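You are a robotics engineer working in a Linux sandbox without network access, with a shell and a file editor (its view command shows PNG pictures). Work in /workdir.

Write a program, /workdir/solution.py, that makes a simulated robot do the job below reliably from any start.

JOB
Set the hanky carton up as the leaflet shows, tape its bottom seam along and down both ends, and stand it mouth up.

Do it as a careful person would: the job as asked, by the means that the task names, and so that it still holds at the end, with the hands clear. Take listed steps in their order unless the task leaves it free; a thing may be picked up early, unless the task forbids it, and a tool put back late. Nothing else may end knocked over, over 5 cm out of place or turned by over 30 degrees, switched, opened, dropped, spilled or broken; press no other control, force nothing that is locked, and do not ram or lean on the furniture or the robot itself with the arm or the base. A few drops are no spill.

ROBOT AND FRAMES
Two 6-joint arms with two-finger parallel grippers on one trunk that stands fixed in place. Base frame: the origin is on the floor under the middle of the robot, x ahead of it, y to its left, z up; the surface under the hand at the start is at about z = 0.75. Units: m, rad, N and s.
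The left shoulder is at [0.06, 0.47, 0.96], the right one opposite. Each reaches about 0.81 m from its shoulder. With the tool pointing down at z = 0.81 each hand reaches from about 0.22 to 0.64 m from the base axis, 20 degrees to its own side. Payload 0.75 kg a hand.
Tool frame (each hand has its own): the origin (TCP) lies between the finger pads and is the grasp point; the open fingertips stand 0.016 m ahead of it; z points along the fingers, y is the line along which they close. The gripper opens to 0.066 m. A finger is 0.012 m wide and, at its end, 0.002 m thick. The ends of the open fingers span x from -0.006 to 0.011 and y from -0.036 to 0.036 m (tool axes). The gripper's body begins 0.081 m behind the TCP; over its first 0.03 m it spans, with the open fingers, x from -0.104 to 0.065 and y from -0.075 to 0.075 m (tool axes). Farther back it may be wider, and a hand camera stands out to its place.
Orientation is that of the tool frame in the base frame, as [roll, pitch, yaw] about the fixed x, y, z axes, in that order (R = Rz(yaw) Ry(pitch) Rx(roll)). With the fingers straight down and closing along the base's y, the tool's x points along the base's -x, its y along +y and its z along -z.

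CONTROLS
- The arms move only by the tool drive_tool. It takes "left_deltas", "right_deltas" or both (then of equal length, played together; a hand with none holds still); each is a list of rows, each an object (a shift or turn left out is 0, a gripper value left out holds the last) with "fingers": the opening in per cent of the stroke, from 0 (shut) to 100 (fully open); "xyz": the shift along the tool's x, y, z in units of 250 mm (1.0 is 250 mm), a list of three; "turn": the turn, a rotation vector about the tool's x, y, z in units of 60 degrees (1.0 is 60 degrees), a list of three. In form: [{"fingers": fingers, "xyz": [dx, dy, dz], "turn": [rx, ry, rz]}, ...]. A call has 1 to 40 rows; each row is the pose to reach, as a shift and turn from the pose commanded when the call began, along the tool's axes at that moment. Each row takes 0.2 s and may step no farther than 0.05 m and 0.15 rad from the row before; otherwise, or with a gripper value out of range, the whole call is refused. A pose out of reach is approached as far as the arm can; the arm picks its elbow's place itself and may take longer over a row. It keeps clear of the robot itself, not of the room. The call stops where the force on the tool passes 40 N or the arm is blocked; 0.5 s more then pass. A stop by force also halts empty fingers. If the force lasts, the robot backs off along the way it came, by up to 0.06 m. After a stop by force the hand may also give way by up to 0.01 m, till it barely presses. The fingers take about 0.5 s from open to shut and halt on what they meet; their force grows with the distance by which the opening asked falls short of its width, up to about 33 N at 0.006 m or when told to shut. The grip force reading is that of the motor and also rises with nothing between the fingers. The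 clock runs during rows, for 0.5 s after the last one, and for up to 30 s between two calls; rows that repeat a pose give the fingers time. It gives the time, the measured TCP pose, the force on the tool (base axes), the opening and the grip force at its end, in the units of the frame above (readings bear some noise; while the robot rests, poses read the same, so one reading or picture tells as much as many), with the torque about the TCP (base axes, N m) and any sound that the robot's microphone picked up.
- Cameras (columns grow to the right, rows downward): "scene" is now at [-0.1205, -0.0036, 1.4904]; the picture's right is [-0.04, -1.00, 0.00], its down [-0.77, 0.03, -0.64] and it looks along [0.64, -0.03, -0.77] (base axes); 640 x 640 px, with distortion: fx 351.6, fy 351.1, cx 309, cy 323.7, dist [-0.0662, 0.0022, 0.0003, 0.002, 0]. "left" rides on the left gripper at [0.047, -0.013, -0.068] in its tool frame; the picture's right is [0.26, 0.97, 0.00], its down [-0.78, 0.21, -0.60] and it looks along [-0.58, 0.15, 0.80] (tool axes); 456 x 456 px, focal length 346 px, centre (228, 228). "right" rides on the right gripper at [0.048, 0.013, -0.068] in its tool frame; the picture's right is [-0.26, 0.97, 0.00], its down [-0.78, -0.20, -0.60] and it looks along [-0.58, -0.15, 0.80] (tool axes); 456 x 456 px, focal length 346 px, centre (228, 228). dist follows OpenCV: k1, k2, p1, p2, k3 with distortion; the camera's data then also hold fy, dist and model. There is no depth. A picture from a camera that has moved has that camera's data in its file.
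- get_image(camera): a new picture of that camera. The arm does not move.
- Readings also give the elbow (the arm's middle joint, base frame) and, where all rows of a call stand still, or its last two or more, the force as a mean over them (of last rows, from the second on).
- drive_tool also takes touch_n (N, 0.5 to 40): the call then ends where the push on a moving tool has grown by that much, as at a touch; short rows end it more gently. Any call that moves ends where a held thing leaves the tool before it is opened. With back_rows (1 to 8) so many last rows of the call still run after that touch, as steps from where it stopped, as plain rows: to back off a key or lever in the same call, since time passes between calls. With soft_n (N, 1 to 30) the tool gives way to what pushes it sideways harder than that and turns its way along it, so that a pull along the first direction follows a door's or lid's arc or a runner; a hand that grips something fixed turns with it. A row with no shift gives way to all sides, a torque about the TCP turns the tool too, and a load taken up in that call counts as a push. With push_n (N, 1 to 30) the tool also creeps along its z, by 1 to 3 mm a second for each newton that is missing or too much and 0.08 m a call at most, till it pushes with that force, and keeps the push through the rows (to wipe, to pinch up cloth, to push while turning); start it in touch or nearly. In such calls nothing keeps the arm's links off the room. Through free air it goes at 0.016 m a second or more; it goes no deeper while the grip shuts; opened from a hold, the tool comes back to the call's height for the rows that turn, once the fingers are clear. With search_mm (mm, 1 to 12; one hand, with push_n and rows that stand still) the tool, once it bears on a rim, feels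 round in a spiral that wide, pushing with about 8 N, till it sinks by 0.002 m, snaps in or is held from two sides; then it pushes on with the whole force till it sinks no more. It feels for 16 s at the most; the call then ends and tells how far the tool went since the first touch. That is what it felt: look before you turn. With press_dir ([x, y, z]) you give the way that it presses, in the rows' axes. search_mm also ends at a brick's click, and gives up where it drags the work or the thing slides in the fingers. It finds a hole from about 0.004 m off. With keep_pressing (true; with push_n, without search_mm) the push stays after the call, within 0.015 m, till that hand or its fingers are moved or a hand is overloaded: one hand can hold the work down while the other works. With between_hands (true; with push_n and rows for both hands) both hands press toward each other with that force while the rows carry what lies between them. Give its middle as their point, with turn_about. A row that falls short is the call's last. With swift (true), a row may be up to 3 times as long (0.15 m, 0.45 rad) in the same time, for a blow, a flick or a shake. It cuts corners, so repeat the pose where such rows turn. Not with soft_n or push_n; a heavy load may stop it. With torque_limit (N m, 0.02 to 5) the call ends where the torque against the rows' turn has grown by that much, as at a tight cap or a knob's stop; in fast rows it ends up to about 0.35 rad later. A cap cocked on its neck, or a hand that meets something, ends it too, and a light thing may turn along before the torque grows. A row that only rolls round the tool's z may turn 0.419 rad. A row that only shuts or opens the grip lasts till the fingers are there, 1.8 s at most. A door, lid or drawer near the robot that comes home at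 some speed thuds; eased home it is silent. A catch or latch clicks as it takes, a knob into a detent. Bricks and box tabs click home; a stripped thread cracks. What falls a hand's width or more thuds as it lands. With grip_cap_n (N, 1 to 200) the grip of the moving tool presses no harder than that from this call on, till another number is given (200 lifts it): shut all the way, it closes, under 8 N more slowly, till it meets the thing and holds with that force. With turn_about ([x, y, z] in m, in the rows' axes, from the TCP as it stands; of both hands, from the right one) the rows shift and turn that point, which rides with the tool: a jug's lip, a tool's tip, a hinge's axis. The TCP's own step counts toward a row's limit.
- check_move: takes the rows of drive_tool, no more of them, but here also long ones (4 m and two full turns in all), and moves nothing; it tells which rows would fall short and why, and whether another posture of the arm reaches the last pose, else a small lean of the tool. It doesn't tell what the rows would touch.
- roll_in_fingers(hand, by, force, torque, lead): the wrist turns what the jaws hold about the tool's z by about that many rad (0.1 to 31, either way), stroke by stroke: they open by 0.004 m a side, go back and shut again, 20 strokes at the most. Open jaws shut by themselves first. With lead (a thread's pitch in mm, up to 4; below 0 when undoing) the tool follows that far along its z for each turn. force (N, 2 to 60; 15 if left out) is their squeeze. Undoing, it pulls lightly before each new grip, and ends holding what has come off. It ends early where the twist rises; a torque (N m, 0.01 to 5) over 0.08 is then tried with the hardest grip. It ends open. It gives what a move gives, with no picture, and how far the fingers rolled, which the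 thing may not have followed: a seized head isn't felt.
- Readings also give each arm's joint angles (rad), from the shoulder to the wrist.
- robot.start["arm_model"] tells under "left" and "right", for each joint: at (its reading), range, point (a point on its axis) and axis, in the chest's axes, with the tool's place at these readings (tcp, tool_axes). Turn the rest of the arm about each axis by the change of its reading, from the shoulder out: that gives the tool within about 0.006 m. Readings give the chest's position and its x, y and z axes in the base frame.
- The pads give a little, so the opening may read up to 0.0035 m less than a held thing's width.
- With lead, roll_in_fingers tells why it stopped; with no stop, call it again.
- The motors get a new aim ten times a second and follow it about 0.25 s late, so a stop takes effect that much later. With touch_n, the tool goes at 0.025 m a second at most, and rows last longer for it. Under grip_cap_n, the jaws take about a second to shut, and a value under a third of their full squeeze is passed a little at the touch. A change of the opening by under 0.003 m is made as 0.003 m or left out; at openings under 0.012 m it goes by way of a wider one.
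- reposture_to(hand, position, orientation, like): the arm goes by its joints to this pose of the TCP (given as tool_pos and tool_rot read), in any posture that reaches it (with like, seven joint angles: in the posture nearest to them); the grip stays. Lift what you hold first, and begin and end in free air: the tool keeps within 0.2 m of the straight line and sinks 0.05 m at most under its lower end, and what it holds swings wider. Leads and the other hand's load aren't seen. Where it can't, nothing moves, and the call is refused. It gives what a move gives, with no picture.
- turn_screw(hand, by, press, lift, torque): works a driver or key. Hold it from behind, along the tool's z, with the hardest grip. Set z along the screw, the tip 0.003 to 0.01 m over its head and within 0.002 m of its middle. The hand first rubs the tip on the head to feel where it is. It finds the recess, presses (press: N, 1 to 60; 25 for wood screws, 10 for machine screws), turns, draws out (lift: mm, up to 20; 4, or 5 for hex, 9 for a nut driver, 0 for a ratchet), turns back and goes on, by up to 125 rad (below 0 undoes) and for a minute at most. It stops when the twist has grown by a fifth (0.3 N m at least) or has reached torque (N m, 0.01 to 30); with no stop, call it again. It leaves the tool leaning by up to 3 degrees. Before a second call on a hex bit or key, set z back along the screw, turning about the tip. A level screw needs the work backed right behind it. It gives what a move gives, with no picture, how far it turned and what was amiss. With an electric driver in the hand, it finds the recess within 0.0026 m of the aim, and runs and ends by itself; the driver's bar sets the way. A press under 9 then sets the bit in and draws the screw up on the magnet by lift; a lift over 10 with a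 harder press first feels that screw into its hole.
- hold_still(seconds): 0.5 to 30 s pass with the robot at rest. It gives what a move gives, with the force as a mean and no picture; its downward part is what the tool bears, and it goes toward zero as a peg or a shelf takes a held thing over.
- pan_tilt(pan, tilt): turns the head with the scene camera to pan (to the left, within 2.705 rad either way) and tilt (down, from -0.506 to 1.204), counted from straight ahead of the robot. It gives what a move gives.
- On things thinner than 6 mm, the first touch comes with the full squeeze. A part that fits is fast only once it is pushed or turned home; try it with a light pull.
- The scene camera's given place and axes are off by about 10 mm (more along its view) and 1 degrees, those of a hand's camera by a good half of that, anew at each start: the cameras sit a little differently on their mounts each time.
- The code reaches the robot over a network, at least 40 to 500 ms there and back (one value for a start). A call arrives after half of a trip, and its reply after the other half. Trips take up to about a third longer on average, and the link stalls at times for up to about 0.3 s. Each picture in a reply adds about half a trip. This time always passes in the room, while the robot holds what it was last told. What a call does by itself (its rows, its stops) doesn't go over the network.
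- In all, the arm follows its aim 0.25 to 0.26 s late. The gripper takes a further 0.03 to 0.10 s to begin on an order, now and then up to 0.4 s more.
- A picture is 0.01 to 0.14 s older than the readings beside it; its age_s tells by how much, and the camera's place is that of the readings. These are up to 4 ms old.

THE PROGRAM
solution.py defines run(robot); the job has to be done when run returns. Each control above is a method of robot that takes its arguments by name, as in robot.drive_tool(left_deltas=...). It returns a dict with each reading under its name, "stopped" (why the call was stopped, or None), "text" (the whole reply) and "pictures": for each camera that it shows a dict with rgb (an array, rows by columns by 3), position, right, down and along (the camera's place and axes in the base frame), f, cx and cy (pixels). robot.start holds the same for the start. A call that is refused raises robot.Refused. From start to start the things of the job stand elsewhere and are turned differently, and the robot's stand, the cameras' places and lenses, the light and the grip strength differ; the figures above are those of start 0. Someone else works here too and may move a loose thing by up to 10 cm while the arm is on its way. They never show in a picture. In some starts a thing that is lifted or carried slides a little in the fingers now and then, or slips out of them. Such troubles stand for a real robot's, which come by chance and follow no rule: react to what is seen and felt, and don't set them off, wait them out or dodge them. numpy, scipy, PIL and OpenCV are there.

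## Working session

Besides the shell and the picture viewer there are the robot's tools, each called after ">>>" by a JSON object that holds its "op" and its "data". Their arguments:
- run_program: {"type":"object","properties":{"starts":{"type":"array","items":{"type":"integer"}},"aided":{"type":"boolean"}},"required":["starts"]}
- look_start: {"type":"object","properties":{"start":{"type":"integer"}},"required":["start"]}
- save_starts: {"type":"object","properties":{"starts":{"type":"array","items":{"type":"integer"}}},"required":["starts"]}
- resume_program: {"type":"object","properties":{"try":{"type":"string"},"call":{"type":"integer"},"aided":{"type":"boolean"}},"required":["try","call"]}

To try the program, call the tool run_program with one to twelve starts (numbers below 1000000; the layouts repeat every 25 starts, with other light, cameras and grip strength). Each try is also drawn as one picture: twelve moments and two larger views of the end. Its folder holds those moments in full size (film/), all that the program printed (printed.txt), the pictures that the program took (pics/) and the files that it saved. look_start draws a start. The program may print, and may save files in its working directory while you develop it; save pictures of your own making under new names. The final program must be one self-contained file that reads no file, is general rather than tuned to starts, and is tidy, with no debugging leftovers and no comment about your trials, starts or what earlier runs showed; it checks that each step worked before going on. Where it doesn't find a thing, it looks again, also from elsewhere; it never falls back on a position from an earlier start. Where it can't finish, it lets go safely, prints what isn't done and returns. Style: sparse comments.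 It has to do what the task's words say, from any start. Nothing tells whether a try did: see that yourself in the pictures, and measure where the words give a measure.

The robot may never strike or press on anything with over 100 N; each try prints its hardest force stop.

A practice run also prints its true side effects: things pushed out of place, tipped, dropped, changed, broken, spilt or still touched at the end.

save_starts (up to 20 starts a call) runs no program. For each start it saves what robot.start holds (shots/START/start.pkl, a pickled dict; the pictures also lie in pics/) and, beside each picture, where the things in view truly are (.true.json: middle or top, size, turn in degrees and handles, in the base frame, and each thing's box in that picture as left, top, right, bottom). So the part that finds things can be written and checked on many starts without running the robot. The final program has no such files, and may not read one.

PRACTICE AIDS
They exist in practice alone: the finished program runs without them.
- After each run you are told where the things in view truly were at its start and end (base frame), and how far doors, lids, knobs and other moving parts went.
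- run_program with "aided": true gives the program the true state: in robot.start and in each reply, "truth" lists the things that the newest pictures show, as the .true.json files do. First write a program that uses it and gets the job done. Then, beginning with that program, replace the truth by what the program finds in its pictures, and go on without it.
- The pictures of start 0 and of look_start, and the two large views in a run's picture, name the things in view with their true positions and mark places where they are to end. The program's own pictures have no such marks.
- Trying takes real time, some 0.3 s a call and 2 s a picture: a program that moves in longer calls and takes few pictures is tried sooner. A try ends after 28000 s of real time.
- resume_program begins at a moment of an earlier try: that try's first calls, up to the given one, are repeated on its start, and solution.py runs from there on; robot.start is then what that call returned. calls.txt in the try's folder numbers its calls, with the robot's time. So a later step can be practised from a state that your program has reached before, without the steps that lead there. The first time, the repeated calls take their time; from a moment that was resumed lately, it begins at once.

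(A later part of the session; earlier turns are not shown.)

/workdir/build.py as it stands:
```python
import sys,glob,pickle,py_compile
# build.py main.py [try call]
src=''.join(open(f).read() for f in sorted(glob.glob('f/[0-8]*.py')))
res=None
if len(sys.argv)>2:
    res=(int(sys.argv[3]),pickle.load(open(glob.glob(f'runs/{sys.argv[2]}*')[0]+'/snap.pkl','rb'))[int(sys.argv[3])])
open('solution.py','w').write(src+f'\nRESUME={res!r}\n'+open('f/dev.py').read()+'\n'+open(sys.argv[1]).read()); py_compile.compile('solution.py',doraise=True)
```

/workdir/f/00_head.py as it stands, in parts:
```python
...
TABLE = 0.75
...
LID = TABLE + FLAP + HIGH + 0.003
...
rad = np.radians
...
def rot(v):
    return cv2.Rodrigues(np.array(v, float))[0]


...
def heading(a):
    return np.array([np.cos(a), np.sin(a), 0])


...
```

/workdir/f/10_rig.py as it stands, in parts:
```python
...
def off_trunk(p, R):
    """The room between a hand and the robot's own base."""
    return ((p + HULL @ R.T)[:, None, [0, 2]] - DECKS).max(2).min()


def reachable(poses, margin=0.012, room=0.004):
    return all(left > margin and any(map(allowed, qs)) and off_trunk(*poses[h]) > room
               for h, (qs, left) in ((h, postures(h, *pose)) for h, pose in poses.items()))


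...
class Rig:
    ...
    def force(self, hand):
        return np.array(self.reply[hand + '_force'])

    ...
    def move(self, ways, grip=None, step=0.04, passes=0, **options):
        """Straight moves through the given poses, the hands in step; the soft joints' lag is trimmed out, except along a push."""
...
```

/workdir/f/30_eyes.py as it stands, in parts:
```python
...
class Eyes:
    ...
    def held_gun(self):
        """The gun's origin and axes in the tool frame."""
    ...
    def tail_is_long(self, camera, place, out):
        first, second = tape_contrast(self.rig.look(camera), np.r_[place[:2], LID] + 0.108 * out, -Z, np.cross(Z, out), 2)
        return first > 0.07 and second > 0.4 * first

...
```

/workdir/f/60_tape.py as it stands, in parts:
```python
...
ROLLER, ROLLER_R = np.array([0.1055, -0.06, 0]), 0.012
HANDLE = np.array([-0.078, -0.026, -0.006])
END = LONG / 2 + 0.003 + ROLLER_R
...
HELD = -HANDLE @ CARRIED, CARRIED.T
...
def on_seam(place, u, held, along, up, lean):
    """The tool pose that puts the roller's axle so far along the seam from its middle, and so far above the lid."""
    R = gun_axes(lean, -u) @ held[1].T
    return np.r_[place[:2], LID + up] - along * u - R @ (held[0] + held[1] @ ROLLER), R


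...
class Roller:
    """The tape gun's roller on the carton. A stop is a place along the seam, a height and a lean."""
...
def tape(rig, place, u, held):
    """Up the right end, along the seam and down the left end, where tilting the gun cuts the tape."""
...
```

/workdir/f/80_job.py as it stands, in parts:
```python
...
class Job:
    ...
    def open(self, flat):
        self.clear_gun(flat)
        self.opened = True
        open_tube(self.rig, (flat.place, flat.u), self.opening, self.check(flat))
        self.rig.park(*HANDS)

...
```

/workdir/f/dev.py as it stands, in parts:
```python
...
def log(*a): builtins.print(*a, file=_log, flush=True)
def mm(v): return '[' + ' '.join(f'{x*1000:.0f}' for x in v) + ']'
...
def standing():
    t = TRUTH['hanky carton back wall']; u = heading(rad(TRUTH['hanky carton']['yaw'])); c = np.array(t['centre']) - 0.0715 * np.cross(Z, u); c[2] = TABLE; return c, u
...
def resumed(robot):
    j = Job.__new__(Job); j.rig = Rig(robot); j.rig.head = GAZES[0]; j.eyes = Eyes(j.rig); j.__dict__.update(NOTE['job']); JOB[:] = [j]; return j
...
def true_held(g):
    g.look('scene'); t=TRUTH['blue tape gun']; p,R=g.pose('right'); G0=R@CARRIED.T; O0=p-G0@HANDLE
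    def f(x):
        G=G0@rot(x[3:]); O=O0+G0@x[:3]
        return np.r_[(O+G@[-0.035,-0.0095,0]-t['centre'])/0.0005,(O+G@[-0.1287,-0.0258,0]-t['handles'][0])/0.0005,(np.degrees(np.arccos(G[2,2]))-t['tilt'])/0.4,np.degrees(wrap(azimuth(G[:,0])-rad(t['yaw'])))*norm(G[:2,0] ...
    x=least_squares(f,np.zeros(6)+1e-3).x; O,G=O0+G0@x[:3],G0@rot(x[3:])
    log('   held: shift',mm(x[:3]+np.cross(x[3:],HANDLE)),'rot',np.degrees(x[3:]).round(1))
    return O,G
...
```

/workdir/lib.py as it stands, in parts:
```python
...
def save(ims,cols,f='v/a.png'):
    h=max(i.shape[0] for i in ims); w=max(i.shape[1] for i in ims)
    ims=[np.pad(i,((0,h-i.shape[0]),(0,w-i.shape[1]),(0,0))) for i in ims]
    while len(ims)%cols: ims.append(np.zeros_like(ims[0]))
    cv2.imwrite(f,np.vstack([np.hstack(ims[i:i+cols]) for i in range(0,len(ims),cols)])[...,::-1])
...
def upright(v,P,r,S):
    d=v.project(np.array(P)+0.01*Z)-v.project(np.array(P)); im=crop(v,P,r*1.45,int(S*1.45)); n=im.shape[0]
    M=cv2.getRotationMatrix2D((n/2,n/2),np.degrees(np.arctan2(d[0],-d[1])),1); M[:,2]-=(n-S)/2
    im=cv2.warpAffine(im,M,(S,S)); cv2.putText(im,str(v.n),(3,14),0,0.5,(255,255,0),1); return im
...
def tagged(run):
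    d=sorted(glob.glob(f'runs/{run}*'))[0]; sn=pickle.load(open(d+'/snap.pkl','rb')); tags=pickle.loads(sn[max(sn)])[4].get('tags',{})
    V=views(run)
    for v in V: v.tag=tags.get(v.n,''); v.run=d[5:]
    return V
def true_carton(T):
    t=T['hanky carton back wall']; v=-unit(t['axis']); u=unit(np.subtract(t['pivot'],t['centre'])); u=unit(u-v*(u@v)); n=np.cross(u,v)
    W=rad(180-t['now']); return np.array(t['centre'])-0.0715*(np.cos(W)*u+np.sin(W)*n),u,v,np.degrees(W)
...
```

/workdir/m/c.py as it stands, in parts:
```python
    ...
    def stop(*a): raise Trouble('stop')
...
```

```bash
cd /workdir && cat > t10.py <<'E'
from lib import *
ims=[]
for run in sys.argv[1:]:
    V=tagged(run)
    T=[v for v in V if v.tag=='tail_is_long']
    for v in T[:2] if T[1].name=='right' else T[:1]+T[-1:]:
        c,u,_,_=true_carton(v.T); s=-1 if v.name=='scene' else 1
        u=u*np.sign(-u[1])
        ims.append(upright(v,np.r_[c[:2],LID-0.04]+s*0.108*u,45 if v.name=='scene' else 120,300))
save(ims,4)
E
python3 t10.py 080_start106 080_start119 080_start107 080_start110; grep -n 'tail\|contrast\|seam' runs/080_start106/log.txt | head -20
```

```text
127:say step tape_seam
201:say contrast [0.12 0.11 0.14 0.18 0.23 0.3  0.35 0.4  0.45 0.51]
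202:257 540s see seam True (0s)
203:say contrast [0.05 0.01 0.02 0.02]
204:258 540s see tail False (0s)
205:say Looking again, since the tape does not run along the seam and down both ends.
211:say step tape_seam
287:say contrast [0.12 0.11 0.14 0.18 0.23 0.29 0.35 0.4  0.45 0.49]
288:349 731s see seam True (0s)
289:say contrast [0.06 0.02 0.01 0.02]
290:350 731s see tail False (0s)
291:say Looking again, since the tape does not run along the seam and down both ends.
297:say step tape_seam
371:say contrast [0.12 0.11 0.14 0.18 0.23 0.3  0.35 0.4  0.46 0.5 ]
372:439 919s see seam True (0s)
373:say contrast [0.06 0.03 0.02 0.01]
374:440 919s see tail False (0s)
375:say Not done: the tape does not run along the whole seam and down both ends.
378:say contrast [0.27 0.21 0.26 0.03]
379:445 930s see tail True (0s)
```

View /workdir/v/a.png

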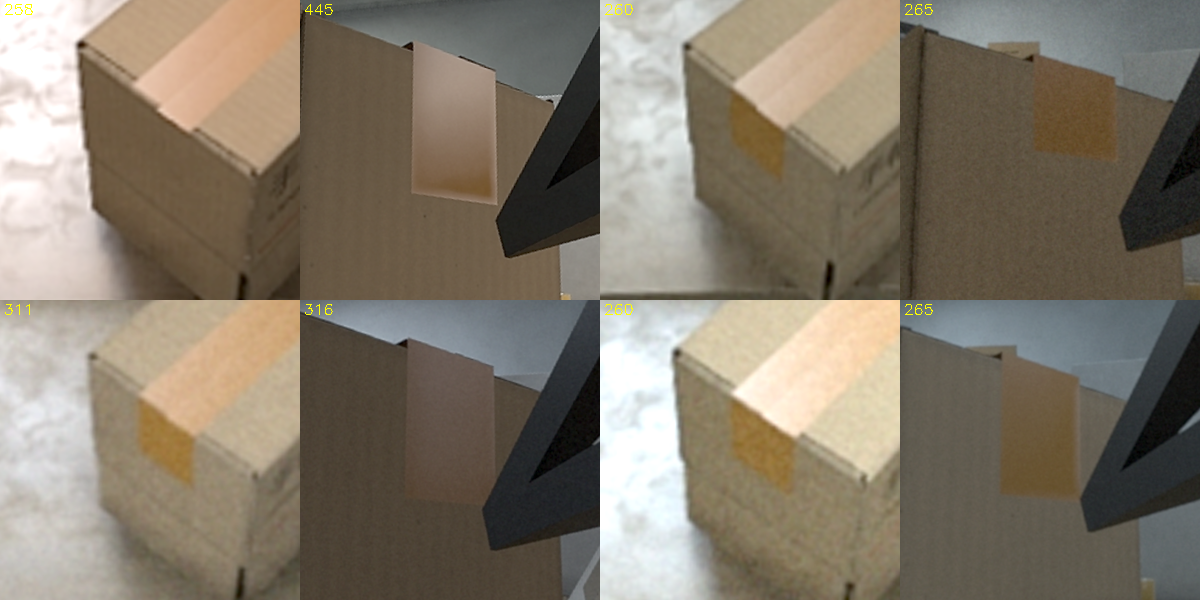

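```bash
cd /workdir && ./LL 080_start106 225 256 170 | tail -34; ls runs/080_start106/film; python3 - <<'E'
from lib import *
V=tagged('080_start106')
ims=[]
T=[v for v in V if v.name=='scene' and v.n in (255,256,257,258,350,440)]
for v in T[-4:]:
    c,u,_,_=true_carton(v.T); u=u*np.sign(-u[1])
    ims.append(upright(v,np.r_[c[:2],LID-0.03]-0.108*u,30,400))
save(ims[1:],3)
E
```

```text
226 m r[261 18 1117] e[-2 1 1] F[-1 -6 -6] p1.5 w21.9 T0.27  W=88 [329 -152 875] -43/90
227 m r[217 59 1078] e[-2 -0 0] F[0 -5 -4] p1.5 w21.9 T0.21  W=88 [329 -152 875] -43/90
-- hold_side
228 sw l[394 -60 975] e[-0 -0 -2] F[-4 4 0] w0 W=88 [329 -152 875] -43/90
229 m l[396 -61 949] e[2 -1 -0] F[1 -1 12] W=88 [329 -152 875] -43/90
230 m l[395 -61 949] e[1 -1 -0] F[3 -3 15] W=88 [329 -152 875] -43/90
231 m r[201 77 1069] e[-0 0 2] F[1 -7 -5] p1.0 w21.9 T0.36  W=88 [329 -152 875] -43/90
232 m r[191 88 1054] e[1 0 5] F[1 -8 -5] p0.0 w21.9 T0.31  W=88 [329 -152 875] -43/90
233 m r[187 90 1032] e[0 -1 2] F[0 0 -4] p0.0 w21.9 T0.31  W=88 [329 -152 875] -43/90
234 m r[191 88 1027] e[0 1 -4] F[-3 11 -4] p5.0 w22.2 T0.57  W=88 [329 -152 875] -43/90
235 m r[192 87 1018] e[2 -0 1] F[-2 2 -3] p5.5 w22.3 T0.57  W=88 [329 -152 875] -43/90
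236 m r[194 85 1003] e[3 -1 1] F[-2 1 -2] p6.2 w22.4 T0.58  W=88 [329 -152 875] -43/90
237 m r[196 83 987] e[3 -2 -1] F[-4 4 -2] p6.9 w22.8 T0.68  W=88 [329 -152 875] -43/90
238 m r[211 67 1007] e[3 -2 -3] F[-2 8 -5] p5.0 w23.1 T0.53  W=88 [329 -152 875] -43/90
239 m r[225 53 1025] e[2 -2 0] F[-2 10 -4] p4.5 w23.1 T0.65  W=88 [329 -152 875] -43/90
  !! 240 drive_tool heard: snap
240 m r[234 42 1039] e[-2 -1 3] F[-3 9 -1] p4.0 w23.1 T0.41 snap W=88 [329 -152 875] -43/90
241 m r[213 64 1044] e[-1 -1 4] F[-0 -5 -5] p0.0 w23.1 T0.26  W=88 [329 -152 875] -42/90
242 m r[199 77 1103] e[-1 -1 3] F[0 -7 -6] p0.0 w23.1 T0.28  W=88 [329 -152 875] -42/90
243 m l[394 -59 949] e[0 1 0] F[1 -1 4] W=88 [329 -152 875] -42/90
244 m l[395 -19 995] e[1 1 -4] F[4 -3 -0] W=88 [329 -152 875] -42/90
245 sw l[432 355 1130] e[-2 1 2] F[-1 0 -2] w0 W=88 [329 -152 875] -42/90
246 m r[257 -123 1165] e[-3 -2 6] F[0 4 -2] p0.0 w23.1 T0.21  W=88 [329 -152 875] -42/90
247 sw r[431 -377 919] e[1 3 6] F[0 0 -2] p0.0 w23.0 T0.40  W=88 [329 -152 875] -42/90
-- lay_gun
249 m r[431 -379 821] e[2 1 3] F[1 -1 -2] p0.0 w22.4 T0.13  W=88 [329 -152 875] -42/90
250 m r[433 -379 780] e[3 2 5] F[-0 -1 -0] p0.0 w21.9 T0.16  W=88 [329 -152 875] -42/90
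250 low r[433 -379 780] e[3 2 5] F[-0 -1 -0] p0.0 w21.9 T0.16  W=88 [329 -152 875] -42/90
251 g r[433 -378 780] e[4 3 5] F[-1 0 0] w66 W=88 bB=90 fB=90 lB=91 rB=91 [329 -152 875] -42/90
252 m r[429 -379 915] e[-0 2 2] F[1 1 -2] W=88 bB=90 fB=90 lB=91 rB=91 [329 -152 875] -42/90
253 sw r[433 -355 1128] e[-1 -1 0] F[-2 0 -2] w66 W=88 bB=90 fB=90 lB=91 rB=91 [329 -152 875] -42/90
256 see bottom up [381 -105] -43 W87 [90 90 90 90] q0.56/345 d[3 -5] 0 W=88 bB=90 fB=90 lB=91 rB=91  (5s)
say step flip
say contrast [0.12 0.11 0.14 0.18 0.23 0.3  0.35 0.4  0.45 0.51]
00_0s.png
01_371s.png
02_552s.png
03_608s.png
04_742s.png
05_774s.png
06_799s.png
07_919s.png
08_924s.png
09_930s.png
10_981s.png
11_982s.png
```

View /workdir/v/a.png

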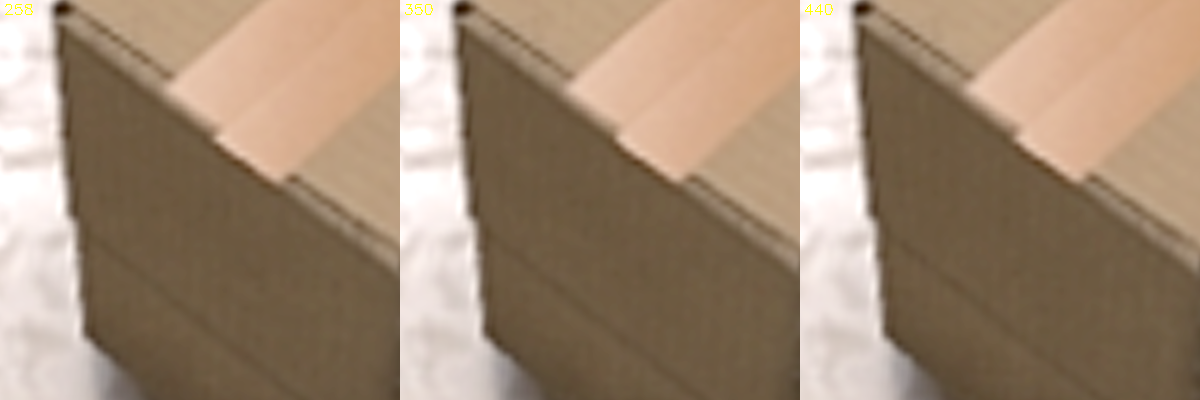

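```bash
cd /workdir && ./LL 080_start106 190 226 150 | sed 's/ W=.*\(\[[-0-9 ]*\] [-0-9]*\)\/90/ \1/' | grep -v '!! .*rip' | tail -42; echo; n=$(grep -A1 -- '-- hold_side' runs/080_start110/log.txt | tail -1 | cut -d' ' -f1); ./LL 080_start110 $((n-6)) $((n+13)) 150 | sed 's/ W=.*\(\[[-0-9 ]*\] [-0-9]*\)\/90/ \1/'
```

```text
191 see gun [503 -344] 8 d[4 -6] (6s)
192 sw r[429 -379 914] e[-0 2 1] F[0 -1 2] w12 [329 -152 875] -43
195 see gun [503 -344] 8 d[4 -6] (7s)
-- take_gun
197 m r[429 -379 815] e[-1 1 -0] F[-0 1 2] [329 -152 875] -43
198 m r[429 -380 774] e[-1 1 1] F[-0 -0 -0] [329 -152 875] -43
198 low r[429 -380 774] e[-1 1 1] F[-0 -0 -0] w66 [329 -152 875] -43
199 g r[429 -379 774] e[-1 2 1] F[1 -0 2] w22 [329 -152 875] -43
200 m r[430 -379 919] e[1 2 6] F[2 1 -7] p0.0 w21.9 T0.30  [329 -152 875] -43
201 sw r[588 -297 1099] e[-1 -1 5] F[-5 1 -5] p0.0 w21.9 T0.21  [329 -152 875] -43
204 see held [1 -0 1] [-0.8 19.5  0.1] (2s)
-- tape
206 m r[604 -309 990] e[-0 -1 1] F[-6 1 -4] p0.0 w21.9 T0.19  [329 -152 875] -43
207 m r[588 -294 985] e[1 -1 -3] F[9 -1 -5] p2.0 w21.9 T0.35  l[346 -74 950] e[-1 -0 1] F[0 0 20] [329 -152 875] -43
208 m r[587 -293 988] e[-0 0 -1] F[5 -2 -5] p4.0 w21.9 T0.46 rip l[349 -72 950] e[1 2 1] F[-0 3 18] [329 -152 875] -43
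209 m r[586 -293 1010] e[-0 -1 -2] F[4 -3 -7] p4.7 w21.9 T0.57  l[349 -72 950] e[2 1 1] F[-1 3 18] [329 -152 875] -43
210 m r[581 -285 1044] e[-2 3 2] F[4 -2 -5] p4.5 w21.9 T0.28 rip l[349 -73 950] e[2 1 1] F[-0 2 19] [329 -152 875] -43
211 m r[569 -273 1066] e[-3 5 -0] F[8 1 -3] p2.0 w21.9 T0.07  l[347 -75 950] e[-1 -2 1] F[0 -3 21] [329 -152 875] -43
212 m r[549 -257 1094] e[-1 0 2] F[8 1 -2] p1.0 w21.9 T0.10  l[346 -74 950] e[-2 -0 1] F[2 -4 20] [329 -152 875] -43
213 m r[526 -237 1107] e[1 -3 3] F[6 1 -2] p0.0 w21.9 T0.09  [329 -152 875] -43
214 m r[518 -228 1107] e[1 -3 -2] F[5 0 2] p4.5 w21.9 T0.50  [329 -152 875] -43
215 m r[490 -202 1115] e[1 -3 -1] F[4 0 4] p5.2 w21.9 T0.40 rip [329 -152 875] -43
216 m r[464 -176 1121] e[1 -2 0] F[4 1 4] p5.2 w21.9 T0.38 rip [329 -152 875] -43
217 m l[345 -73 951] e[-2 1 2] F[-2 4 2] [329 -152 875] -43
218 m l[351 104 1001] e[0 0 3] F[1 -4 -0] [329 -152 875] -43
219 m r[436 -150 1125] e[-1 -1 -0] F[3 2 2] p4.5 w21.9 T0.31 rip,rip [329 -152 875] -43
220 m r[410 -125 1127] e[-0 -1 -0] F[3 1 2] p4.5 w21.9 T0.21 rip [329 -152 875] -43
221 m r[386 -102 1129] e[1 -2 0] F[-2 -3 -0] p4.5 w21.9 T0.15 rip [329 -152 875] -43
222 m r[359 -74 1130] e[1 -0 0] F[-2 -3 -0] p4.5 w21.9 T0.09 rip [329 -152 875] -43
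223 m r[334 -50 1129] e[1 -1 -0] F[-1 -3 1] p4.5 w21.9 T0.12 rip,rip [329 -152 875] -43
224 m r[308 -26 1127] e[1 -1 -0] F[0 -4 0] p4.5 w21.9 T0.13 rip [329 -152 875] -43
225 m r[279 -0 1124] e[-2 -0 -0] F[-1 -4 -0] p4.0 w21.9 T0.11 rip [323 -148 879] -43
226 m r[261 18 1117] e[-2 1 1] F[-1 -6 -6] p1.5 w21.9 T0.27  [329 -152 875] -43

224 m r[361 -76 1130] e[2 -1 0] F[-2 -4 1] p4.5 w21.7 T0.11 rip [337 -152 875] -41
225 m r[335 -51 1130] e[2 -0 0] F[-0 -3 1] p4.5 w21.7 T0.11 rip [337 -152 875] -41
226 m r[308 -29 1128] e[2 -2 -0] F[0 -4 1] p4.5 w21.7 T0.23 rip [337 -152 875] -41
227 m r[280 -4 1126] e[1 -0 0] F[-0 -5 0] p4.0 w21.7 T0.23 rip [336 -151 877] -41
228 m r[259 12 1119] e[-2 -1 1] F[-0 -6 -4] p1.5 w21.7 T0.18  [337 -152 875] -41
229 m r[216 54 1080] e[-1 1 -0] F[0 -7 -3] p1.5 w21.7 T0.17  [337 -152 875] -41
-- hold_side
230 sw l[392 -59 977] e[-0 0 0] F[-4 3 1] w0 [337 -152 875] -41
231 m l[392 -60 948] e[0 -1 -1] F[1 -2 10] [337 -152 875] -41
232 m l[391 -60 948] e[-1 -0 -1] F[2 -2 14] [337 -152 875] -41
233 m r[197 70 1066] e[0 -0 -3] F[1 -8 -5] p1.0 w21.7 T0.39  [337 -152 875] -41
234 m r[186 80 1051] e[0 0 -1] F[1 -8 -5] p0.0 w21.7 T0.42  [337 -152 875] -41
235 m r[183 81 1034] e[-0 -1 2] F[-0 0 -2] p0.0 w21.7 T0.36  [337 -152 875] -41
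236 m r[184 81 1028] e[-3 2 -5] F[-6 12 -4] p5.0 w22.0 T0.69 rip [337 -152 875] -41
237 m r[185 82 1022] e[0 1 3] F[-3 2 -2] p5.5 w22.0 T0.51  [337 -152 875] -41
238 m r[185 81 1004] e[1 -0 0] F[-4 4 -2] p6.2 w22.0 T0.64 rip [337 -152 875] -41
239 m r[186 81 989] e[1 1 -1] F[-5 3 -1] p6.2 w22.0 T0.70  [337 -152 875] -41
240 m r[199 68 1006] e[0 0 -6] F[-3 11 -4] p5.0 w22.0 T0.60  [337 -152 875] -41
241 m r[213 55 1025] e[1 -2 -2] F[-2 9 -4] p4.5 w22.0 T0.49  [337 -152 875] -41
  !! 242 drive_tool heard: snap
242 m r[225 45 1037] e[0 -0 -1] F[-2 9 -4] p4.0 w22.0 T0.45 snap [337 -152 875] -41
243 m r[202 64 1044] e[-1 -1 3] F[1 -6 -5] p0.0 w22.0 T0.31  [338 -152 875] -41
```

```bash
cd /workdir && sed -n 120,146p runs/080_start106/log.txt | cut -c1-150; for s in 102 106 107 110 114 115 117 118 119; do d=runs/080_start$s; n=$(grep -A1 -- '-- hold_side' $d/log.txt | sed -n 2p | cut -d' ' -f1); echo "$s $(grep -o 'held \[.*\]' $d/log.txt | head -1 | tr -s ' ') | $(awk -v a=$n '$1+0>a && $1+0<a+16 && $4 ~ /^r\[/' $d/log.txt | sed 's/.* w\([0-9.]*\) T[0-9.]* \([a-z,]*\).*/\1\2/' | tr '\n' ' ')"; done
```

```text
169 368s m l[423 -47 989] e[5 4 3] F[4 3 7] r[369 -137 980] e[3 -1 1] F[-3 -4 5] W=87 bB=26 fB=51 lB=91 rB=91 bT=-3 fT=5 [337 -149 875] -42/90
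170 369s m l[421 -48 982] e[7 7 1] F[2 3 9] r[373 -132 962] e[3 -1 -4] F[-2 -5 4] W=87 bB=29 fB=75 lB=91 rB=91 bT=-5 fT=8 [335 -151 875] -42/90
171 371s m l[419 -51 978] e[7 6 3] F[5 0 10] r[374 -130 948] e[2 -1 1] F[1 -4 12] W=87 bB=37 fB=90 lB=91 rB=91 bT=-4 fT=8 [335 -151 875] -42/90
172 371s m l[414 -55 970] e[4 4 -0] F[3 1 7] r[375 -128 948] e[3 1 6] F[2 -3 19] W=87 bB=56 fB=90 lB=91 rB=91 bT=-3 fT=6 [336 -150 875] -42/90
173 372s m l[407 -61 955] e[-0 2 -4] F[3 -1 7] r[373 -131 948] e[1 -1 6] F[2 -2 15] W=87 bB=81 fB=90 lB=91 rB=91 bT=-5 fT=9 [334 -153 875] -42/90
174 375s m l[414 1 1031] e[-0 -0 -2] F[4 -4 0] r[356 -190 1034] e[-2 -1 4] F[2 0 -2] W=88 bB=40 fB=49 lB=91 rB=91 [328 -153 875] -43/90
177 375s see bottom up [382 -106] -43 W88 [48 93 42 93] q0.59/444 d[4 -5] 0 W=88 bB=40 fB=49 lB=91 rB=91  (6s)
say step tape_seam
178 384s sw r[433 -356 1128] e[-1 -2 -0] F[-4 0 -2] w12 W=88 bB=40 fB=49 lB=91 rB=91 [328 -153 875] -43/90
-- hold_lid
179 386s sw l[346 -74 1016] e[-1 0 -3] F[-0 2 -0] w66 W=88 bB=40 fB=49 lB=91 rB=91 [328 -153 875] -43/90
182 386s see bottom up [381 -105] -43 W87 [48 99 39 87] q0.58/335 d[3 -4] 0 W=88 bB=40 fB=49 lB=91 rB=91  (7s)
183 394s m l[348 -74 1012] e[0 0 -1] F[-0 0 2] W=88 bB=40 fB=49 lB=91 rB=91 [328 -153 875] -43/90
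184 396s m l[350 -75 950] e[2 -1 1] F[1 -2 17] W=88 bB=90 fB=90 lB=91 rB=91 [329 -152 875] -43/90
185 397s m l[348 -75 950] e[1 -1 1] F[1 -3 20] W=88 bB=90 fB=90 lB=91 rB=91 [329 -152 875] -43/90
188 397s see bottom up [381 -105] -44 W87 [90 90 90 90] q0.57/270 d[3 -5] -0 W=88 bB=90 fB=90 lB=91 rB=91  (10s)
191 397s see gun [503 -344] 8 d[4 -6] (6s)
192 421s sw r[429 -379 914] e[-0 2 1] F[0 -1 2] w12 W=88 bB=90 fB=90 lB=91 rB=91 [329 -152 875] -43/90
195 421s see gun [503 -344] 8 d[4 -6] (7s)
-- take_gun
197 431s m r[429 -379 815] e[-1 1 -0] F[-0 1 2] W=88 bB=90 fB=90 lB=91 rB=91 [329 -152 875] -43/90
198 433s m r[429 -380 774] e[-1 1 1] F[-0 -0 -0] W=88 bB=90 fB=90 lB=91 rB=91 [329 -152 875] -43/90
198 433s low r[429 -380 774] e[-1 1 1] F[-0 -0 -0] w66 W=88 bB=90 fB=90 lB=91 rB=91 [329 -152 875] -43/90
199 434s g r[429 -379 774] e[-1 2 1] F[1 -0 2] w22 W=88 bB=90 fB=90 lB=91 rB=91 [329 -152 875] -43/90
200 436s m r[430 -379 919] e[1 2 6] F[2 1 -7] p0.0 w21.9 T0.30  W=88 [329 -152 875] -43/90
201 443s sw r[588 -297 1099] e[-1 -1 5] F[-5 1 -5] p0.0 w21.9 T0.21  W=88 [329 -152 875] -43/90
204 443s see held [1 -0 1] [-0.8 19.5  0.1] (2s)
102 held [0 0 1] [-2.1 20.1 0.9] | 21.9 21.9 21.9 21.9 21.9 22.4rip 22.4 22.4 22.4 22.4snap 22.4 22.4 
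106 held [1 -0 1] [-0.8 19.5 0.1] | 21.9 21.9 21.9 22.2 22.3 22.4 22.8 23.1 23.1 23.1snap 23.1 23.1 
107 held [1 -0 -2] [-1.4 14.3 0.6] | 21.6 21.6 21.6 21.6 22.0 22.0 22.0 22.0rip 22.0 22.0 22.0 22.0snap 22.0 
110 held [-1 0 3] [-1.6 20.5 0.8] | 21.7 21.7 21.7 22.0rip 22.0 22.0rip 22.0 22.0 22.0 22.0snap 22.0 22.0 
114 held [0 0 -2] [-1.6 20.5 0.6] | 21.7 21.7 21.7 22.0rip 22.0rip 22.0rip 22.0 22.0 22.0 22.0snap 22.0 22.0 
115 held [7 0 -0] [-1.4 2.4 -0.1] | 21.8 21.8 21.8 22.0rip 21.8rip 21.8rip 21.8 22.0 22.0 22.0snap 22.0 22.0 
117 held [-0 1 2] [-2.2 11.1 0.5] | 21.8 21.8 21.8 22.0rip 22.0rip 22.0rip 22.0 22.0 22.0 22.0snap 22.0 22.0 
118 held [4 -0 -2] [-1.7 20.1 0.8] | 21.8 21.8 21.8 22.1rip 22.1rip 22.1rip 22.1 22.2 22.2 22.2snap 22.2 22.2 
119 held [-5 1 -0] [-1.9 6.9 0.2] | 21.7 21.7 21.7 22.0rip 21.7rip 21.7rip 21.7 22.0 22.0 22.0snap 22.0 22.0 
```

```bash
cd /workdir && cat > m/t.py <<'E'
_rm = Roller.move
def rm(r, stop, *a, **k):
    n = _rm(r, stop, *a, **k)
    if stop[0] > 0.07 or stop[0] < -0.11:
        O,G=true_held(r.rig); c,u=standing(); B=np.c_[-u,np.cross(Z,u),Z]
        log('   roller', mm(stop[:2]), stop[2], '->', mm((O+G@ROLLER-np.r_[c[:2],LID])@B),'axis',np.degrees(G[:,2]@B)[[0,2]].round(1),'lean',round(np.degrees(np.arctan2(G[:,0]@u,-G[2,0]))),'felt',mm(r.felt@B), r.rig.heard)
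    return n
Roller.move = rm
def main(robot):
    j=resumed(robot); held=j.eyes.held_gun()
    place,u=np.array([0.381,-0.105,TABLE]),heading(rad(-43.5))
    tape(j.rig,place,u,held)
    log('tail',j.eyes.tail_is_long('scene',place,-u))
E
python3 build.py m/t.py 080_start106 201
```

```text
(no output)
```

>>> {"op": "resume_program", "data": {"try": "080_start106", "call": 201, "aided": true}}

```text
start 106: the program ran to its end; ended at 525 s after 67 calls; force stops 0; side effects: tape gun is still touched; picture: runs/081_start106/film.png
truly, at the start (base frame, m): hanky carton middle [0.466, 0.077, 0.751], turned -97.0 degrees; hanky carton back bottom flap middle [0.359, -0.05, 0.76], turned to 0.0 degrees (shut 90.0, open 0.0); hanky carton back wall middle [0.449, -0.062, 0.76], turned to 178.0 degrees (shut 90.0, open 0.0); hanky carton back top flap middle [0.538, -0.073, 0.76], turned to 0.0 degrees (shut 90.0, open 0.0); hanky carton front bottom flap middle [0.377, 0.089, 0.751], turned to 0.0 degrees (shut 90.0, open 0.0); hanky carton left bottom flap middle [0.384, 0.123, 0.757], turned to 0.0 degrees (shut 90.0, open 0.0); hanky carton left wall middle [0.471, 0.112, 0.757], turned to 2.0 degrees (shut 90.0, open 0.0); blue tape gun middle [0.466, -0.352, 0.779], turned 8.0 degrees; hanky carton front top flap middle [0.556, 0.066, 0.751], turned to 0.0 degrees (shut 90.0, open 0.0); hanky carton left top flap middle [0.557, 0.101, 0.757], turned to 0.0 degrees (shut 90.0, open 0.0); marker pen middle [0.605, 0.375, 0.759], turned 7.0 degrees; new tape roll middle [0.605, 0.465, 0.774], turned -90.0 degrees
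truly, at the end (base frame, m): hanky carton middle [0.329, -0.152, 0.875], turned -42.0 degrees; blue tape gun middle [0.278, -0.158, 1.139], turned -42.0 degrees; hanky carton front bottom flap middle [0.353, -0.126, 0.93], turned to 90.3 degrees (shut 90.0, open 0.0); hanky carton left bottom flap middle [0.326, -0.054, 0.926], turned to 91.1 degrees (shut 90.0, open 0.0); hanky carton back bottom flap middle [0.405, -0.076, 0.93], turned to 90.4 degrees (shut 90.0, open 0.0); hanky carton left wall middle [0.3, -0.029, 0.875], turned to 88.0 degrees (shut 90.0, open 0.0); hanky carton back wall middle [0.429, -0.05, 0.875], turned to 92.0 degrees (shut 90.0, open 0.0); hanky carton front top flap middle [0.329, -0.152, 0.785], turned to 1.1 degrees (shut 90.0, open 0.0); hanky carton left top flap middle [0.3, -0.029, 0.788], turned to -0.0 degrees (shut 90.0, open 0.0); new tape roll middle [0.605, 0.465, 0.774], turned -90.0 degrees; marker pen middle [0.605, 0.375, 0.759], turned 7.0 degrees
truly, parts that move: hanky carton back bottom flap turns from 90 (shut) to 0 (open) degrees: 0 at the start, -3.8 to 90.4 on the way, 90.4 at the end; hanky carton back wall turns from 90 (shut) to 0 (open) degrees: 178 at the start, 45 to 178 on the way, 92 at the end; hanky carton back top flap turns from 90 (shut) to 0 (open) degrees: 0 at the start, -5.1 to 1.5 on the way, 0.5 at the end; hanky carton front bottom flap turns from 90 (shut) to 0 (open) degrees: 0 at the start, -1.5 to 90.4 on the way, 90.3 at the end; hanky carton left bottom flap turns from 90 (shut) to 0 (open) degrees: 0 at the start, 0 to 158.3 on the way, 91.1 at the end; hanky carton left wall turns from 90 (shut) to 0 (open) degrees: 2 at the start, 2 to 135 on the way, 88 at the end; hanky carton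 front top flap turns from 90 (shut) to 0 (open) degrees: 0 at the start, 0 to 8.9 on the way, 1.1 at the end; hanky carton left top flap turns from 90 (shut) to 0 (open) degrees: 0 at the start, 0 to 0 on the way, -0 at the end
```

```bash
cd /workdir && grep -E 'roller|held|tail|contrast' runs/081_start106/log.txt | tr -s ' ' | sed 's/ held: shift//' | awk '/roller/{print $0 " |" h; next} /rot/{h=$0; next} {print}' | cut -c1-170
```

```text
204 443s see held [1 -0 1] [-0.8 19.5 0. ] (2s)
 roller [-142 -42] -48 -> [-143 -0 -42] axis [0.6 0. ] lean -47 felt [0 0 0] [] | [-3 -3 -2] rot [-0.5 19.5 1.1]
 roller [-120 -42] -48 -> [-119 -0 -47] axis [0.6 0. ] lean -48 felt [0 0 0] ['rip'] | [-2 -4 -2] rot [-1. 19.4 0.9]
 roller [-120 -42] -48 -> [-120 -4 -46] axis [-0.2 -0. ] lean -47 felt [0 0 0] [] | [-2 -4 -1] rot [-1.2 19. 1.7]
 roller [-120 -21] -47 -> [-120 -1 -23] axis [0.6 0. ] lean -47 felt [0 0 0] [] | [-2 -3 -2] rot [-0.7 19.4 1.6]
 roller [-120 0] -44 -> [-114 0 4] axis [1.4 0.9] lean -44 felt [-0 -0 0] ['rip'] | [-2 -4 -1] rot [-0.2 19.6 1.5]
 roller [-117 9] -38 -> [-112 -2 8] axis [-0.1 -0. ] lean -37 felt [-0 -0 0] [] | [-2 -4 -1] rot [-0.9 19.3 1.4]
 roller [81 12] 19.2 -> [77 -3 11] axis [0.4 0. ] lean 20 felt [-0 -0 -3] ['rip'] | [-6 -1 4] rot [-0.9 19.5 0.1]
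 roller [101 12] 24 -> [94 -4 11] axis [1.3 0. ] lean 24 felt [-0 -0 -3] [] | [-5 -1 5] rot [-0.3 19.3 -0.3]
 roller [101 12] 32 -> [103 -6 12] axis [ 1.3 -0. ] lean 32 felt [-0 -0 -3] ['rip'] | [-5 -0 5] rot [-0.4 19. 0.1]
 roller [101 12] 54 -> [102 -4 12] axis [ 1.1 -1. ] lean 54 felt [-0 -0 -3] [] | [-6 1 5] rot [ 0.4 19.5 -0.3]
 roller [118 11] 58 -> [121 -3 11] axis [ 0.7 -1. ] lean 57 felt [-0 -0 -3] [] | [-7 1 5] rot [-0.5 19.6 -0.5]
 roller [127 0] 61 -> [127 -1 5] axis [ 0.6 -1. ] lean 61 felt [-0 -0 -3] [] | [-7 2 5] rot [ 0. 19.8 -0.5]
 roller [125 -11] 64 -> [124 -5 -12] axis [ 1.5 -1. ] lean 64 felt [-0 -0 -3] [] | [-5 -1 5] rot [ 0.3 19.2 0.1]
 roller [120 -11] 64 -> [121 -3 -16] axis [ 0.5 -0. ] lean 64 felt [-0 -0 -3] [] | [-6 3 5] rot [-0. 19.1 -2. ]
 roller [120 -25] 64 -> [120 -3 -21] axis [ 1.5 -1. ] lean 63 felt [1 0 -3] [] | [-6 2 5] rot [ 0.4 19.1 -2. ]
 roller [120 -40] 64 -> [122 -4 -45] axis [ 1.5 -1. ] lean 61 felt [-1 -0 -3] [] | [-7 1 5] rot [-0. 19.3 -3.5]
 roller [120 -54] 64 -> [120 -3 -61] axis [ 1.2 -1. ] lean 61 felt [-4 -0 -3] [] | [-6 1 5] rot [-0. 19.1 -3.3]
 roller [120 -54] 55 -> [122 -5 -67] axis [1.7 0. ] lean 51 felt [-5 -0 -3] [] | [-6 1 4] rot [-0.6 18.9 -5.9]
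 roller [120 -54] 48 -> [121 -4 -63] axis [ 1.8 -1. ] lean 43 felt [-8 -0 -3] [] | [-6 1 5] rot [ 0.1 18.9 -5.8]
 roller [120 -54] 42 -> [125 -3 -60] axis [1.9 0. ] lean 37 felt [-10 -0 -3] ['snap'] | [-6 0 4] rot [-1. 18.8 -5.9]
 roller [150 -50] 42 -> [159 -2 -55] axis [ 4. -1.] lean 36 felt [-9 -0 -3] [] | [-5 1 4] rot [ 0.2 18.6 -5.6]
 roller [170 10] 42 -> [178 -2 4] axis [ 3.4 -1. ] lean 36 felt [-9 -0 -3] [] | [-5 1 5] rot [ 0.1 18.7 -5.6]
say contrast [0.06 0.02 0.02 0.01]
268 525s see tail False (0s)
tail False
```

```bash
cd /workdir && grep -B3 'roller \[12[05] -11\]' runs/081_start106/log.txt | cut -c1-120 | grep ' m '; cat > m/t2.py <<'E'
def where(r, stop, tag=''):
    O,G=true_held(r.rig); c,u=standing(); B=np.c_[-u,np.cross(Z,u),Z]
    log('   roller', tag, mm(stop[:2]), stop[2], '->', mm((O+G@ROLLER-np.r_[c[:2],LID])@B),'axis',np.degrees(G[:,2]@B)[[0,2]].round(1),'lean',round(np.degrees(np.arctan2(G[:,0]@u,-G[2,0]))),'F',(r.rig.force('right')@B).round(1), r.rig.heard)
def make(robot):
    j=resumed(robot); place,u=np.array([0.381,-0.105,TABLE]),heading(rad(-43.5))
    G=HELD[1]@rot(rad([-0.8,19.5,0])); held=(HELD[1]@np.array([0.001,0,0.001])-G@HANDLE,G)
    r=Roller(j.rig,place,u,held); r.felt=np.array([0,0,-0.003]); return j,r,place,u
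def main(robot):
    j,r,place,u=make(robot)
    for stop,f in (((END,-0.025,64),4),((END,-0.025,64),6),((END,-0.025,70),6),((END,-0.025,76),6),((END,-0.025,76),8),((END,-0.04,76),8)):
        log(reachable({'right':on_seam(*r.seam,*stop)},0.004), off_trunk(*on_seam(*r.seam,*stop)))
        r.move(stop,f*u); where(r,stop,f)
    log('tail',j.eyes.tail_is_long('scene',place,-u))
E
```

```text
244 498s m r[187 89 1032] e[1 -1 2] F[0 -4 -4] p0.0 w21.9 T0.39  W=88 [329 -152 875] -43/90
246 499s m r[189 87 1026] e[-0 1 -5] F[-4 12 -4] p5.0 w22.3 T0.68  W=88 [329 -152 875] -43/90
```

```bash
cd /workdir && python3 build.py m/t2.py 081_start106 245
```

```text
(no output)
```

>>> {"op": "resume_program", "data": {"try": "081_start106", "call": 245, "aided": true}}

```text
start 106: the program ran to its end; ended at 507 s after 13 calls; force stops 0; side effects: hanky carton back bottom is still touched; tape gun is still touched; picture: runs/082_start106/film.png
truly, at the start (base frame, m): hanky carton middle [0.466, 0.077, 0.751], turned -97.0 degrees; hanky carton back bottom flap middle [0.359, -0.05, 0.76], turned to 0.0 degrees (shut 90.0, open 0.0); hanky carton back wall middle [0.449, -0.062, 0.76], turned to 178.0 degrees (shut 90.0, open 0.0); hanky carton back top flap middle [0.538, -0.073, 0.76], turned to 0.0 degrees (shut 90.0, open 0.0); hanky carton front bottom flap middle [0.377, 0.089, 0.751], turned to 0.0 degrees (shut 90.0, open 0.0); hanky carton left bottom flap middle [0.384, 0.123, 0.757], turned to 0.0 degrees (shut 90.0, open 0.0); hanky carton left wall middle [0.471, 0.112, 0.757], turned to 2.0 degrees (shut 90.0, open 0.0); blue tape gun middle [0.466, -0.352, 0.779], turned 8.0 degrees; hanky carton front top flap middle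 [0.556, 0.066, 0.751], turned to 0.0 degrees (shut 90.0, open 0.0); hanky carton left top flap middle [0.557, 0.101, 0.757], turned to 0.0 degrees (shut 90.0, open 0.0); marker pen middle [0.605, 0.375, 0.759], turned 7.0 degrees; new tape roll middle [0.605, 0.465, 0.774], turned -90.0 degrees
truly, at the end (base frame, m): hanky carton middle [0.329, -0.153, 0.875], turned -42.0 degrees; hanky carton back bottom flap middle [0.405, -0.076, 0.93], turned to 90.4 degrees (shut 90.0, open 0.0); blue tape gun middle [0.204, 0.061, 0.976], turned -44.0 degrees; hanky carton left bottom flap middle [0.326, -0.054, 0.926], turned to 91.2 degrees (shut 90.0, open 0.0); hanky carton front bottom flap middle [0.353, -0.126, 0.93], turned to 90.3 degrees (shut 90.0, open 0.0); hanky carton left wall middle [0.3, -0.029, 0.875], turned to 88.0 degrees (shut 90.0, open 0.0); hanky carton left top flap middle [0.3, -0.029, 0.788], turned to -0.0 degrees (shut 90.0, open 0.0); hanky carton front top flap middle [0.329, -0.152, 0.785], turned to 1.1 degrees (shut 90.0, open 0.0); carton leaflet middle [0.796, 0.104, 0.883], turned -73.0 degrees
truly, parts that move: hanky carton back bottom flap turns from 90 (shut) to 0 (open) degrees: 0 at the start, 0 to 90.4 on the way, 90.4 at the end; hanky carton back wall turns from 90 (shut) to 0 (open) degrees: 178 at the start, 178 to 178 on the way, 178 at the end; hanky carton back top flap turns from 90 (shut) to 0 (open) degrees: 0 at the start, 0 to 0 on the way, 0 at the end; hanky carton front bottom flap turns from 90 (shut) to 0 (open) degrees: 0 at the start, 0 to 90.4 on the way, 90.3 at the end; hanky carton left bottom flap turns from 90 (shut) to 0 (open) degrees: 0 at the start, 0 to 91.2 on the way, 91.2 at the end; hanky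 carton left wall turns from 90 (shut) to 0 (open) degrees: 2 at the start, 2 to 88 on the way, 88 at the end; hanky carton front top flap turns from 90 (shut) to 0 (open) degrees: 0 at the start, 0 to 1.1 on the way, 1.1 at the end; hanky carton left top flap turns from 90 (shut) to 0 (open) degrees: 0 at the start, 0 to 0 on the way, -0 at the end
```

```bash
cd /workdir && grep -v 'held: \| m r' runs/082_start106/log.txt | tr -s ' ' | cut -c1-170
```

```text
True 0.1403608903131328
 roller 4 [120 -25] 64 -> [123 -3 -29] axis [0.8 0. ] lean 64 F [11.3 5.4 -4.4] []
True 0.1403608903131328
 roller 6 [120 -25] 64 -> [121 -4 -31] axis [ 1.4 -0. ] lean 63 F [ 9.4 4.9 -3.8] []
True 0.11639477967044654
 roller 6 [120 -25] 70 -> [121 -3 -31] axis [ 2. -1.] lean 66 F [-2.9 -4.9 -3.8] []
True 0.09200800778706686
 roller 6 [120 -25] 76 -> [122 -1 -35] axis [ 1.1 -1. ] lean 72 F [-2.5 -4.5 -3.5] []
True 0.09200800778706686
 roller 8 [120 -25] 76 -> [123 -4 -39] axis [ 2.4 -0. ] lean 73 F [12. 5.7 -3.9] ['rip']
True 0.07700800778706685
 roller 8 [120 -40] 76 -> [124 0 -49] axis [ 2.4 -1. ] lean 72 F [ 5.1 0.8 -2.7] ['rip']
say contrast [0.36 0.53 0.57 0.32]
258 506s see tail True (0s)
tail True
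```

```bash
cd /workdir && python3 - <<'E'
s=open('m/t2.py').read()
a=s.index('    for stop,f in'); 
s=s[:a]+'''    for stop,f in (((END,-0.025,64),4),((END,-0.025,64),6),((END,-0.025,64),8),((END,-0.025,64),10),((END,-0.03,64),8),((END,-0.04,64),8),((END,-0.054,64),8),((END,-0.054,70),8)):
        r.move(stop,f*u); where(r,stop,f)
    log('tail',j.eyes.tail_is_long('scene',place,-u))
'''
open('m/t2.py','w').write(s)
E
python3 build.py m/t2.py 081_start106 245
```

```text
(no output)
```

>>> {"op": "resume_program", "data": {"try": "081_start106", "call": 245, "aided": true}}

```text
start 106: the program ran to its end; ended at 509 s after 17 calls; force stops 0; side effects: hanky carton back bottom is still touched; tape gun is still touched; picture: runs/083_start106/film.png
truly, at the start (base frame, m): hanky carton middle [0.466, 0.077, 0.751], turned -97.0 degrees; hanky carton back bottom flap middle [0.359, -0.05, 0.76], turned to 0.0 degrees (shut 90.0, open 0.0); hanky carton back wall middle [0.449, -0.062, 0.76], turned to 178.0 degrees (shut 90.0, open 0.0); hanky carton back top flap middle [0.538, -0.073, 0.76], turned to 0.0 degrees (shut 90.0, open 0.0); hanky carton front bottom flap middle [0.377, 0.089, 0.751], turned to 0.0 degrees (shut 90.0, open 0.0); hanky carton left bottom flap middle [0.384, 0.123, 0.757], turned to 0.0 degrees (shut 90.0, open 0.0); hanky carton left wall middle [0.471, 0.112, 0.757], turned to 2.0 degrees (shut 90.0, open 0.0); blue tape gun middle [0.466, -0.352, 0.779], turned 8.0 degrees; hanky carton front top flap middle [0.556, 0.066, 0.751], turned to 0.0 degrees (shut 90.0, open 0.0); hanky carton left top flap middle [0.557, 0.101, 0.757], turned to 0.0 degrees (shut 90.0, open 0.0); marker pen middle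 [0.605, 0.375, 0.759], turned 7.0 degrees; new tape roll middle [0.605, 0.465, 0.774], turned -90.0 degrees
truly, at the end (base frame, m): hanky carton middle [0.329, -0.152, 0.875], turned -43.0 degrees; hanky carton back bottom flap middle [0.405, -0.076, 0.93], turned to 90.4 degrees (shut 90.0, open 0.0); hanky carton left bottom flap middle [0.326, -0.054, 0.926], turned to 91.2 degrees (shut 90.0, open 0.0); blue tape gun middle [0.216, 0.052, 0.974], turned -44.0 degrees; hanky carton front bottom flap middle [0.353, -0.126, 0.93], turned to 90.3 degrees (shut 90.0, open 0.0); hanky carton back wall middle [0.429, -0.05, 0.875], turned to 92.0 degrees (shut 90.0, open 0.0); hanky carton left wall middle [0.3, -0.029, 0.875], turned to 88.0 degrees (shut 90.0, open 0.0); hanky carton left top flap middle [0.3, -0.029, 0.788], turned to -0.0 degrees (shut 90.0, open 0.0); hanky carton front top flap middle [0.329, -0.152, 0.785], turned to 1.1 degrees (shut 90.0, open 0.0); carton leaflet middle [0.796, 0.104, 0.883], turned -73.0 degrees
truly, parts that move: hanky carton back bottom flap turns from 90 (shut) to 0 (open) degrees: 0 at the start, 0 to 90.4 on the way, 90.4 at the end; hanky carton back wall turns from 90 (shut) to 0 (open) degrees: 178 at the start, 92 to 178 on the way, 92 at the end; hanky carton back top flap turns from 90 (shut) to 0 (open) degrees: 0 at the start, 0 to 0 on the way, 0 at the end; hanky carton front bottom flap turns from 90 (shut) to 0 (open) degrees: 0 at the start, 0 to 90.3 on the way, 90.3 at the end; hanky carton left bottom flap turns from 90 (shut) to 0 (open) degrees: 0 at the start, 0 to 91.2 on the way, 91.2 at the end; hanky carton left wall turns from 90 (shut) to 0 (open) degrees: 2 at the start, 2 to 88 on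 the way, 88 at the end; hanky carton front top flap turns from 90 (shut) to 0 (open) degrees: 0 at the start, 0 to 1.1 on the way, 1.1 at the end; hanky carton left top flap turns from 90 (shut) to 0 (open) degrees: 0 at the start, 0 to 0 on the way, -0 at the end
```

```bash
cd /workdir && grep -v ' m r' runs/083_start106/log.txt | tr -s ' ' | sed 's/ held: shift//' | awk '/roller/{print $0 " |" h; next} /rot/{h=$0; next} {print}' | cut -c1-170
```

```text
 roller 4 [120 -25] 64 -> [123 -3 -29] axis [0.8 0. ] lean 64 F [11.3 5.4 -4.4] [] | [-7 2 5] rot [-0.3 19.2 -2. ]
 roller 6 [120 -25] 64 -> [121 -4 -31] axis [ 1.4 -0. ] lean 63 F [ 4.4 0.9 -4.7] [] | [-6 2 5] rot [-0.1 18.8 -2.8]
 roller 8 [120 -25] 64 -> [122 -4 -35] axis [ 1.5 -0. ] lean 61 F [10.6 5.3 -3.9] ['rip'] | [-6 2 5] rot [-0.6 19. -4.6]
 roller 10 [120 -25] 64 -> [121 -5 -38] axis [1.7 0. ] lean 59 F [ 9.9 4.4 -5. ] [] | [-6 2 5] rot [-0.9 18.9 -6.6]
 roller 8 [120 -30] 64 -> [122 -6 -41] axis [2.1 0. ] lean 58 F [ 6.7 3.6 -2.7] [] | [-6 2 5] rot [-0.6 18.8 -6.8]
 roller 8 [120 -40] 64 -> [121 -3 -51] axis [ 1.5 -0. ] lean 58 F [ 3.9 0.7 -3. ] [] | [-6 2 4] rot [-0.7 18.8 -6.6]
 roller 8 [120 -54] 64 -> [122 -4 -65] axis [ 1.8 -0. ] lean 58 F [ 4.5 0.9 -2.5] [] | [-6 1 5] rot [-0.8 18.7 -6.9]
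 roller 8 [120 -54] 70 -> [122 -0 -67] axis [ 1.8 -1. ] lean 64 F [-1.8 -4. -4.7] [] | [-7 2 5] rot [-0.6 19.1 -6.6]
say contrast [0.3 0.48 0.37 0.74]
262 508s see tail True (0s)
tail True
```

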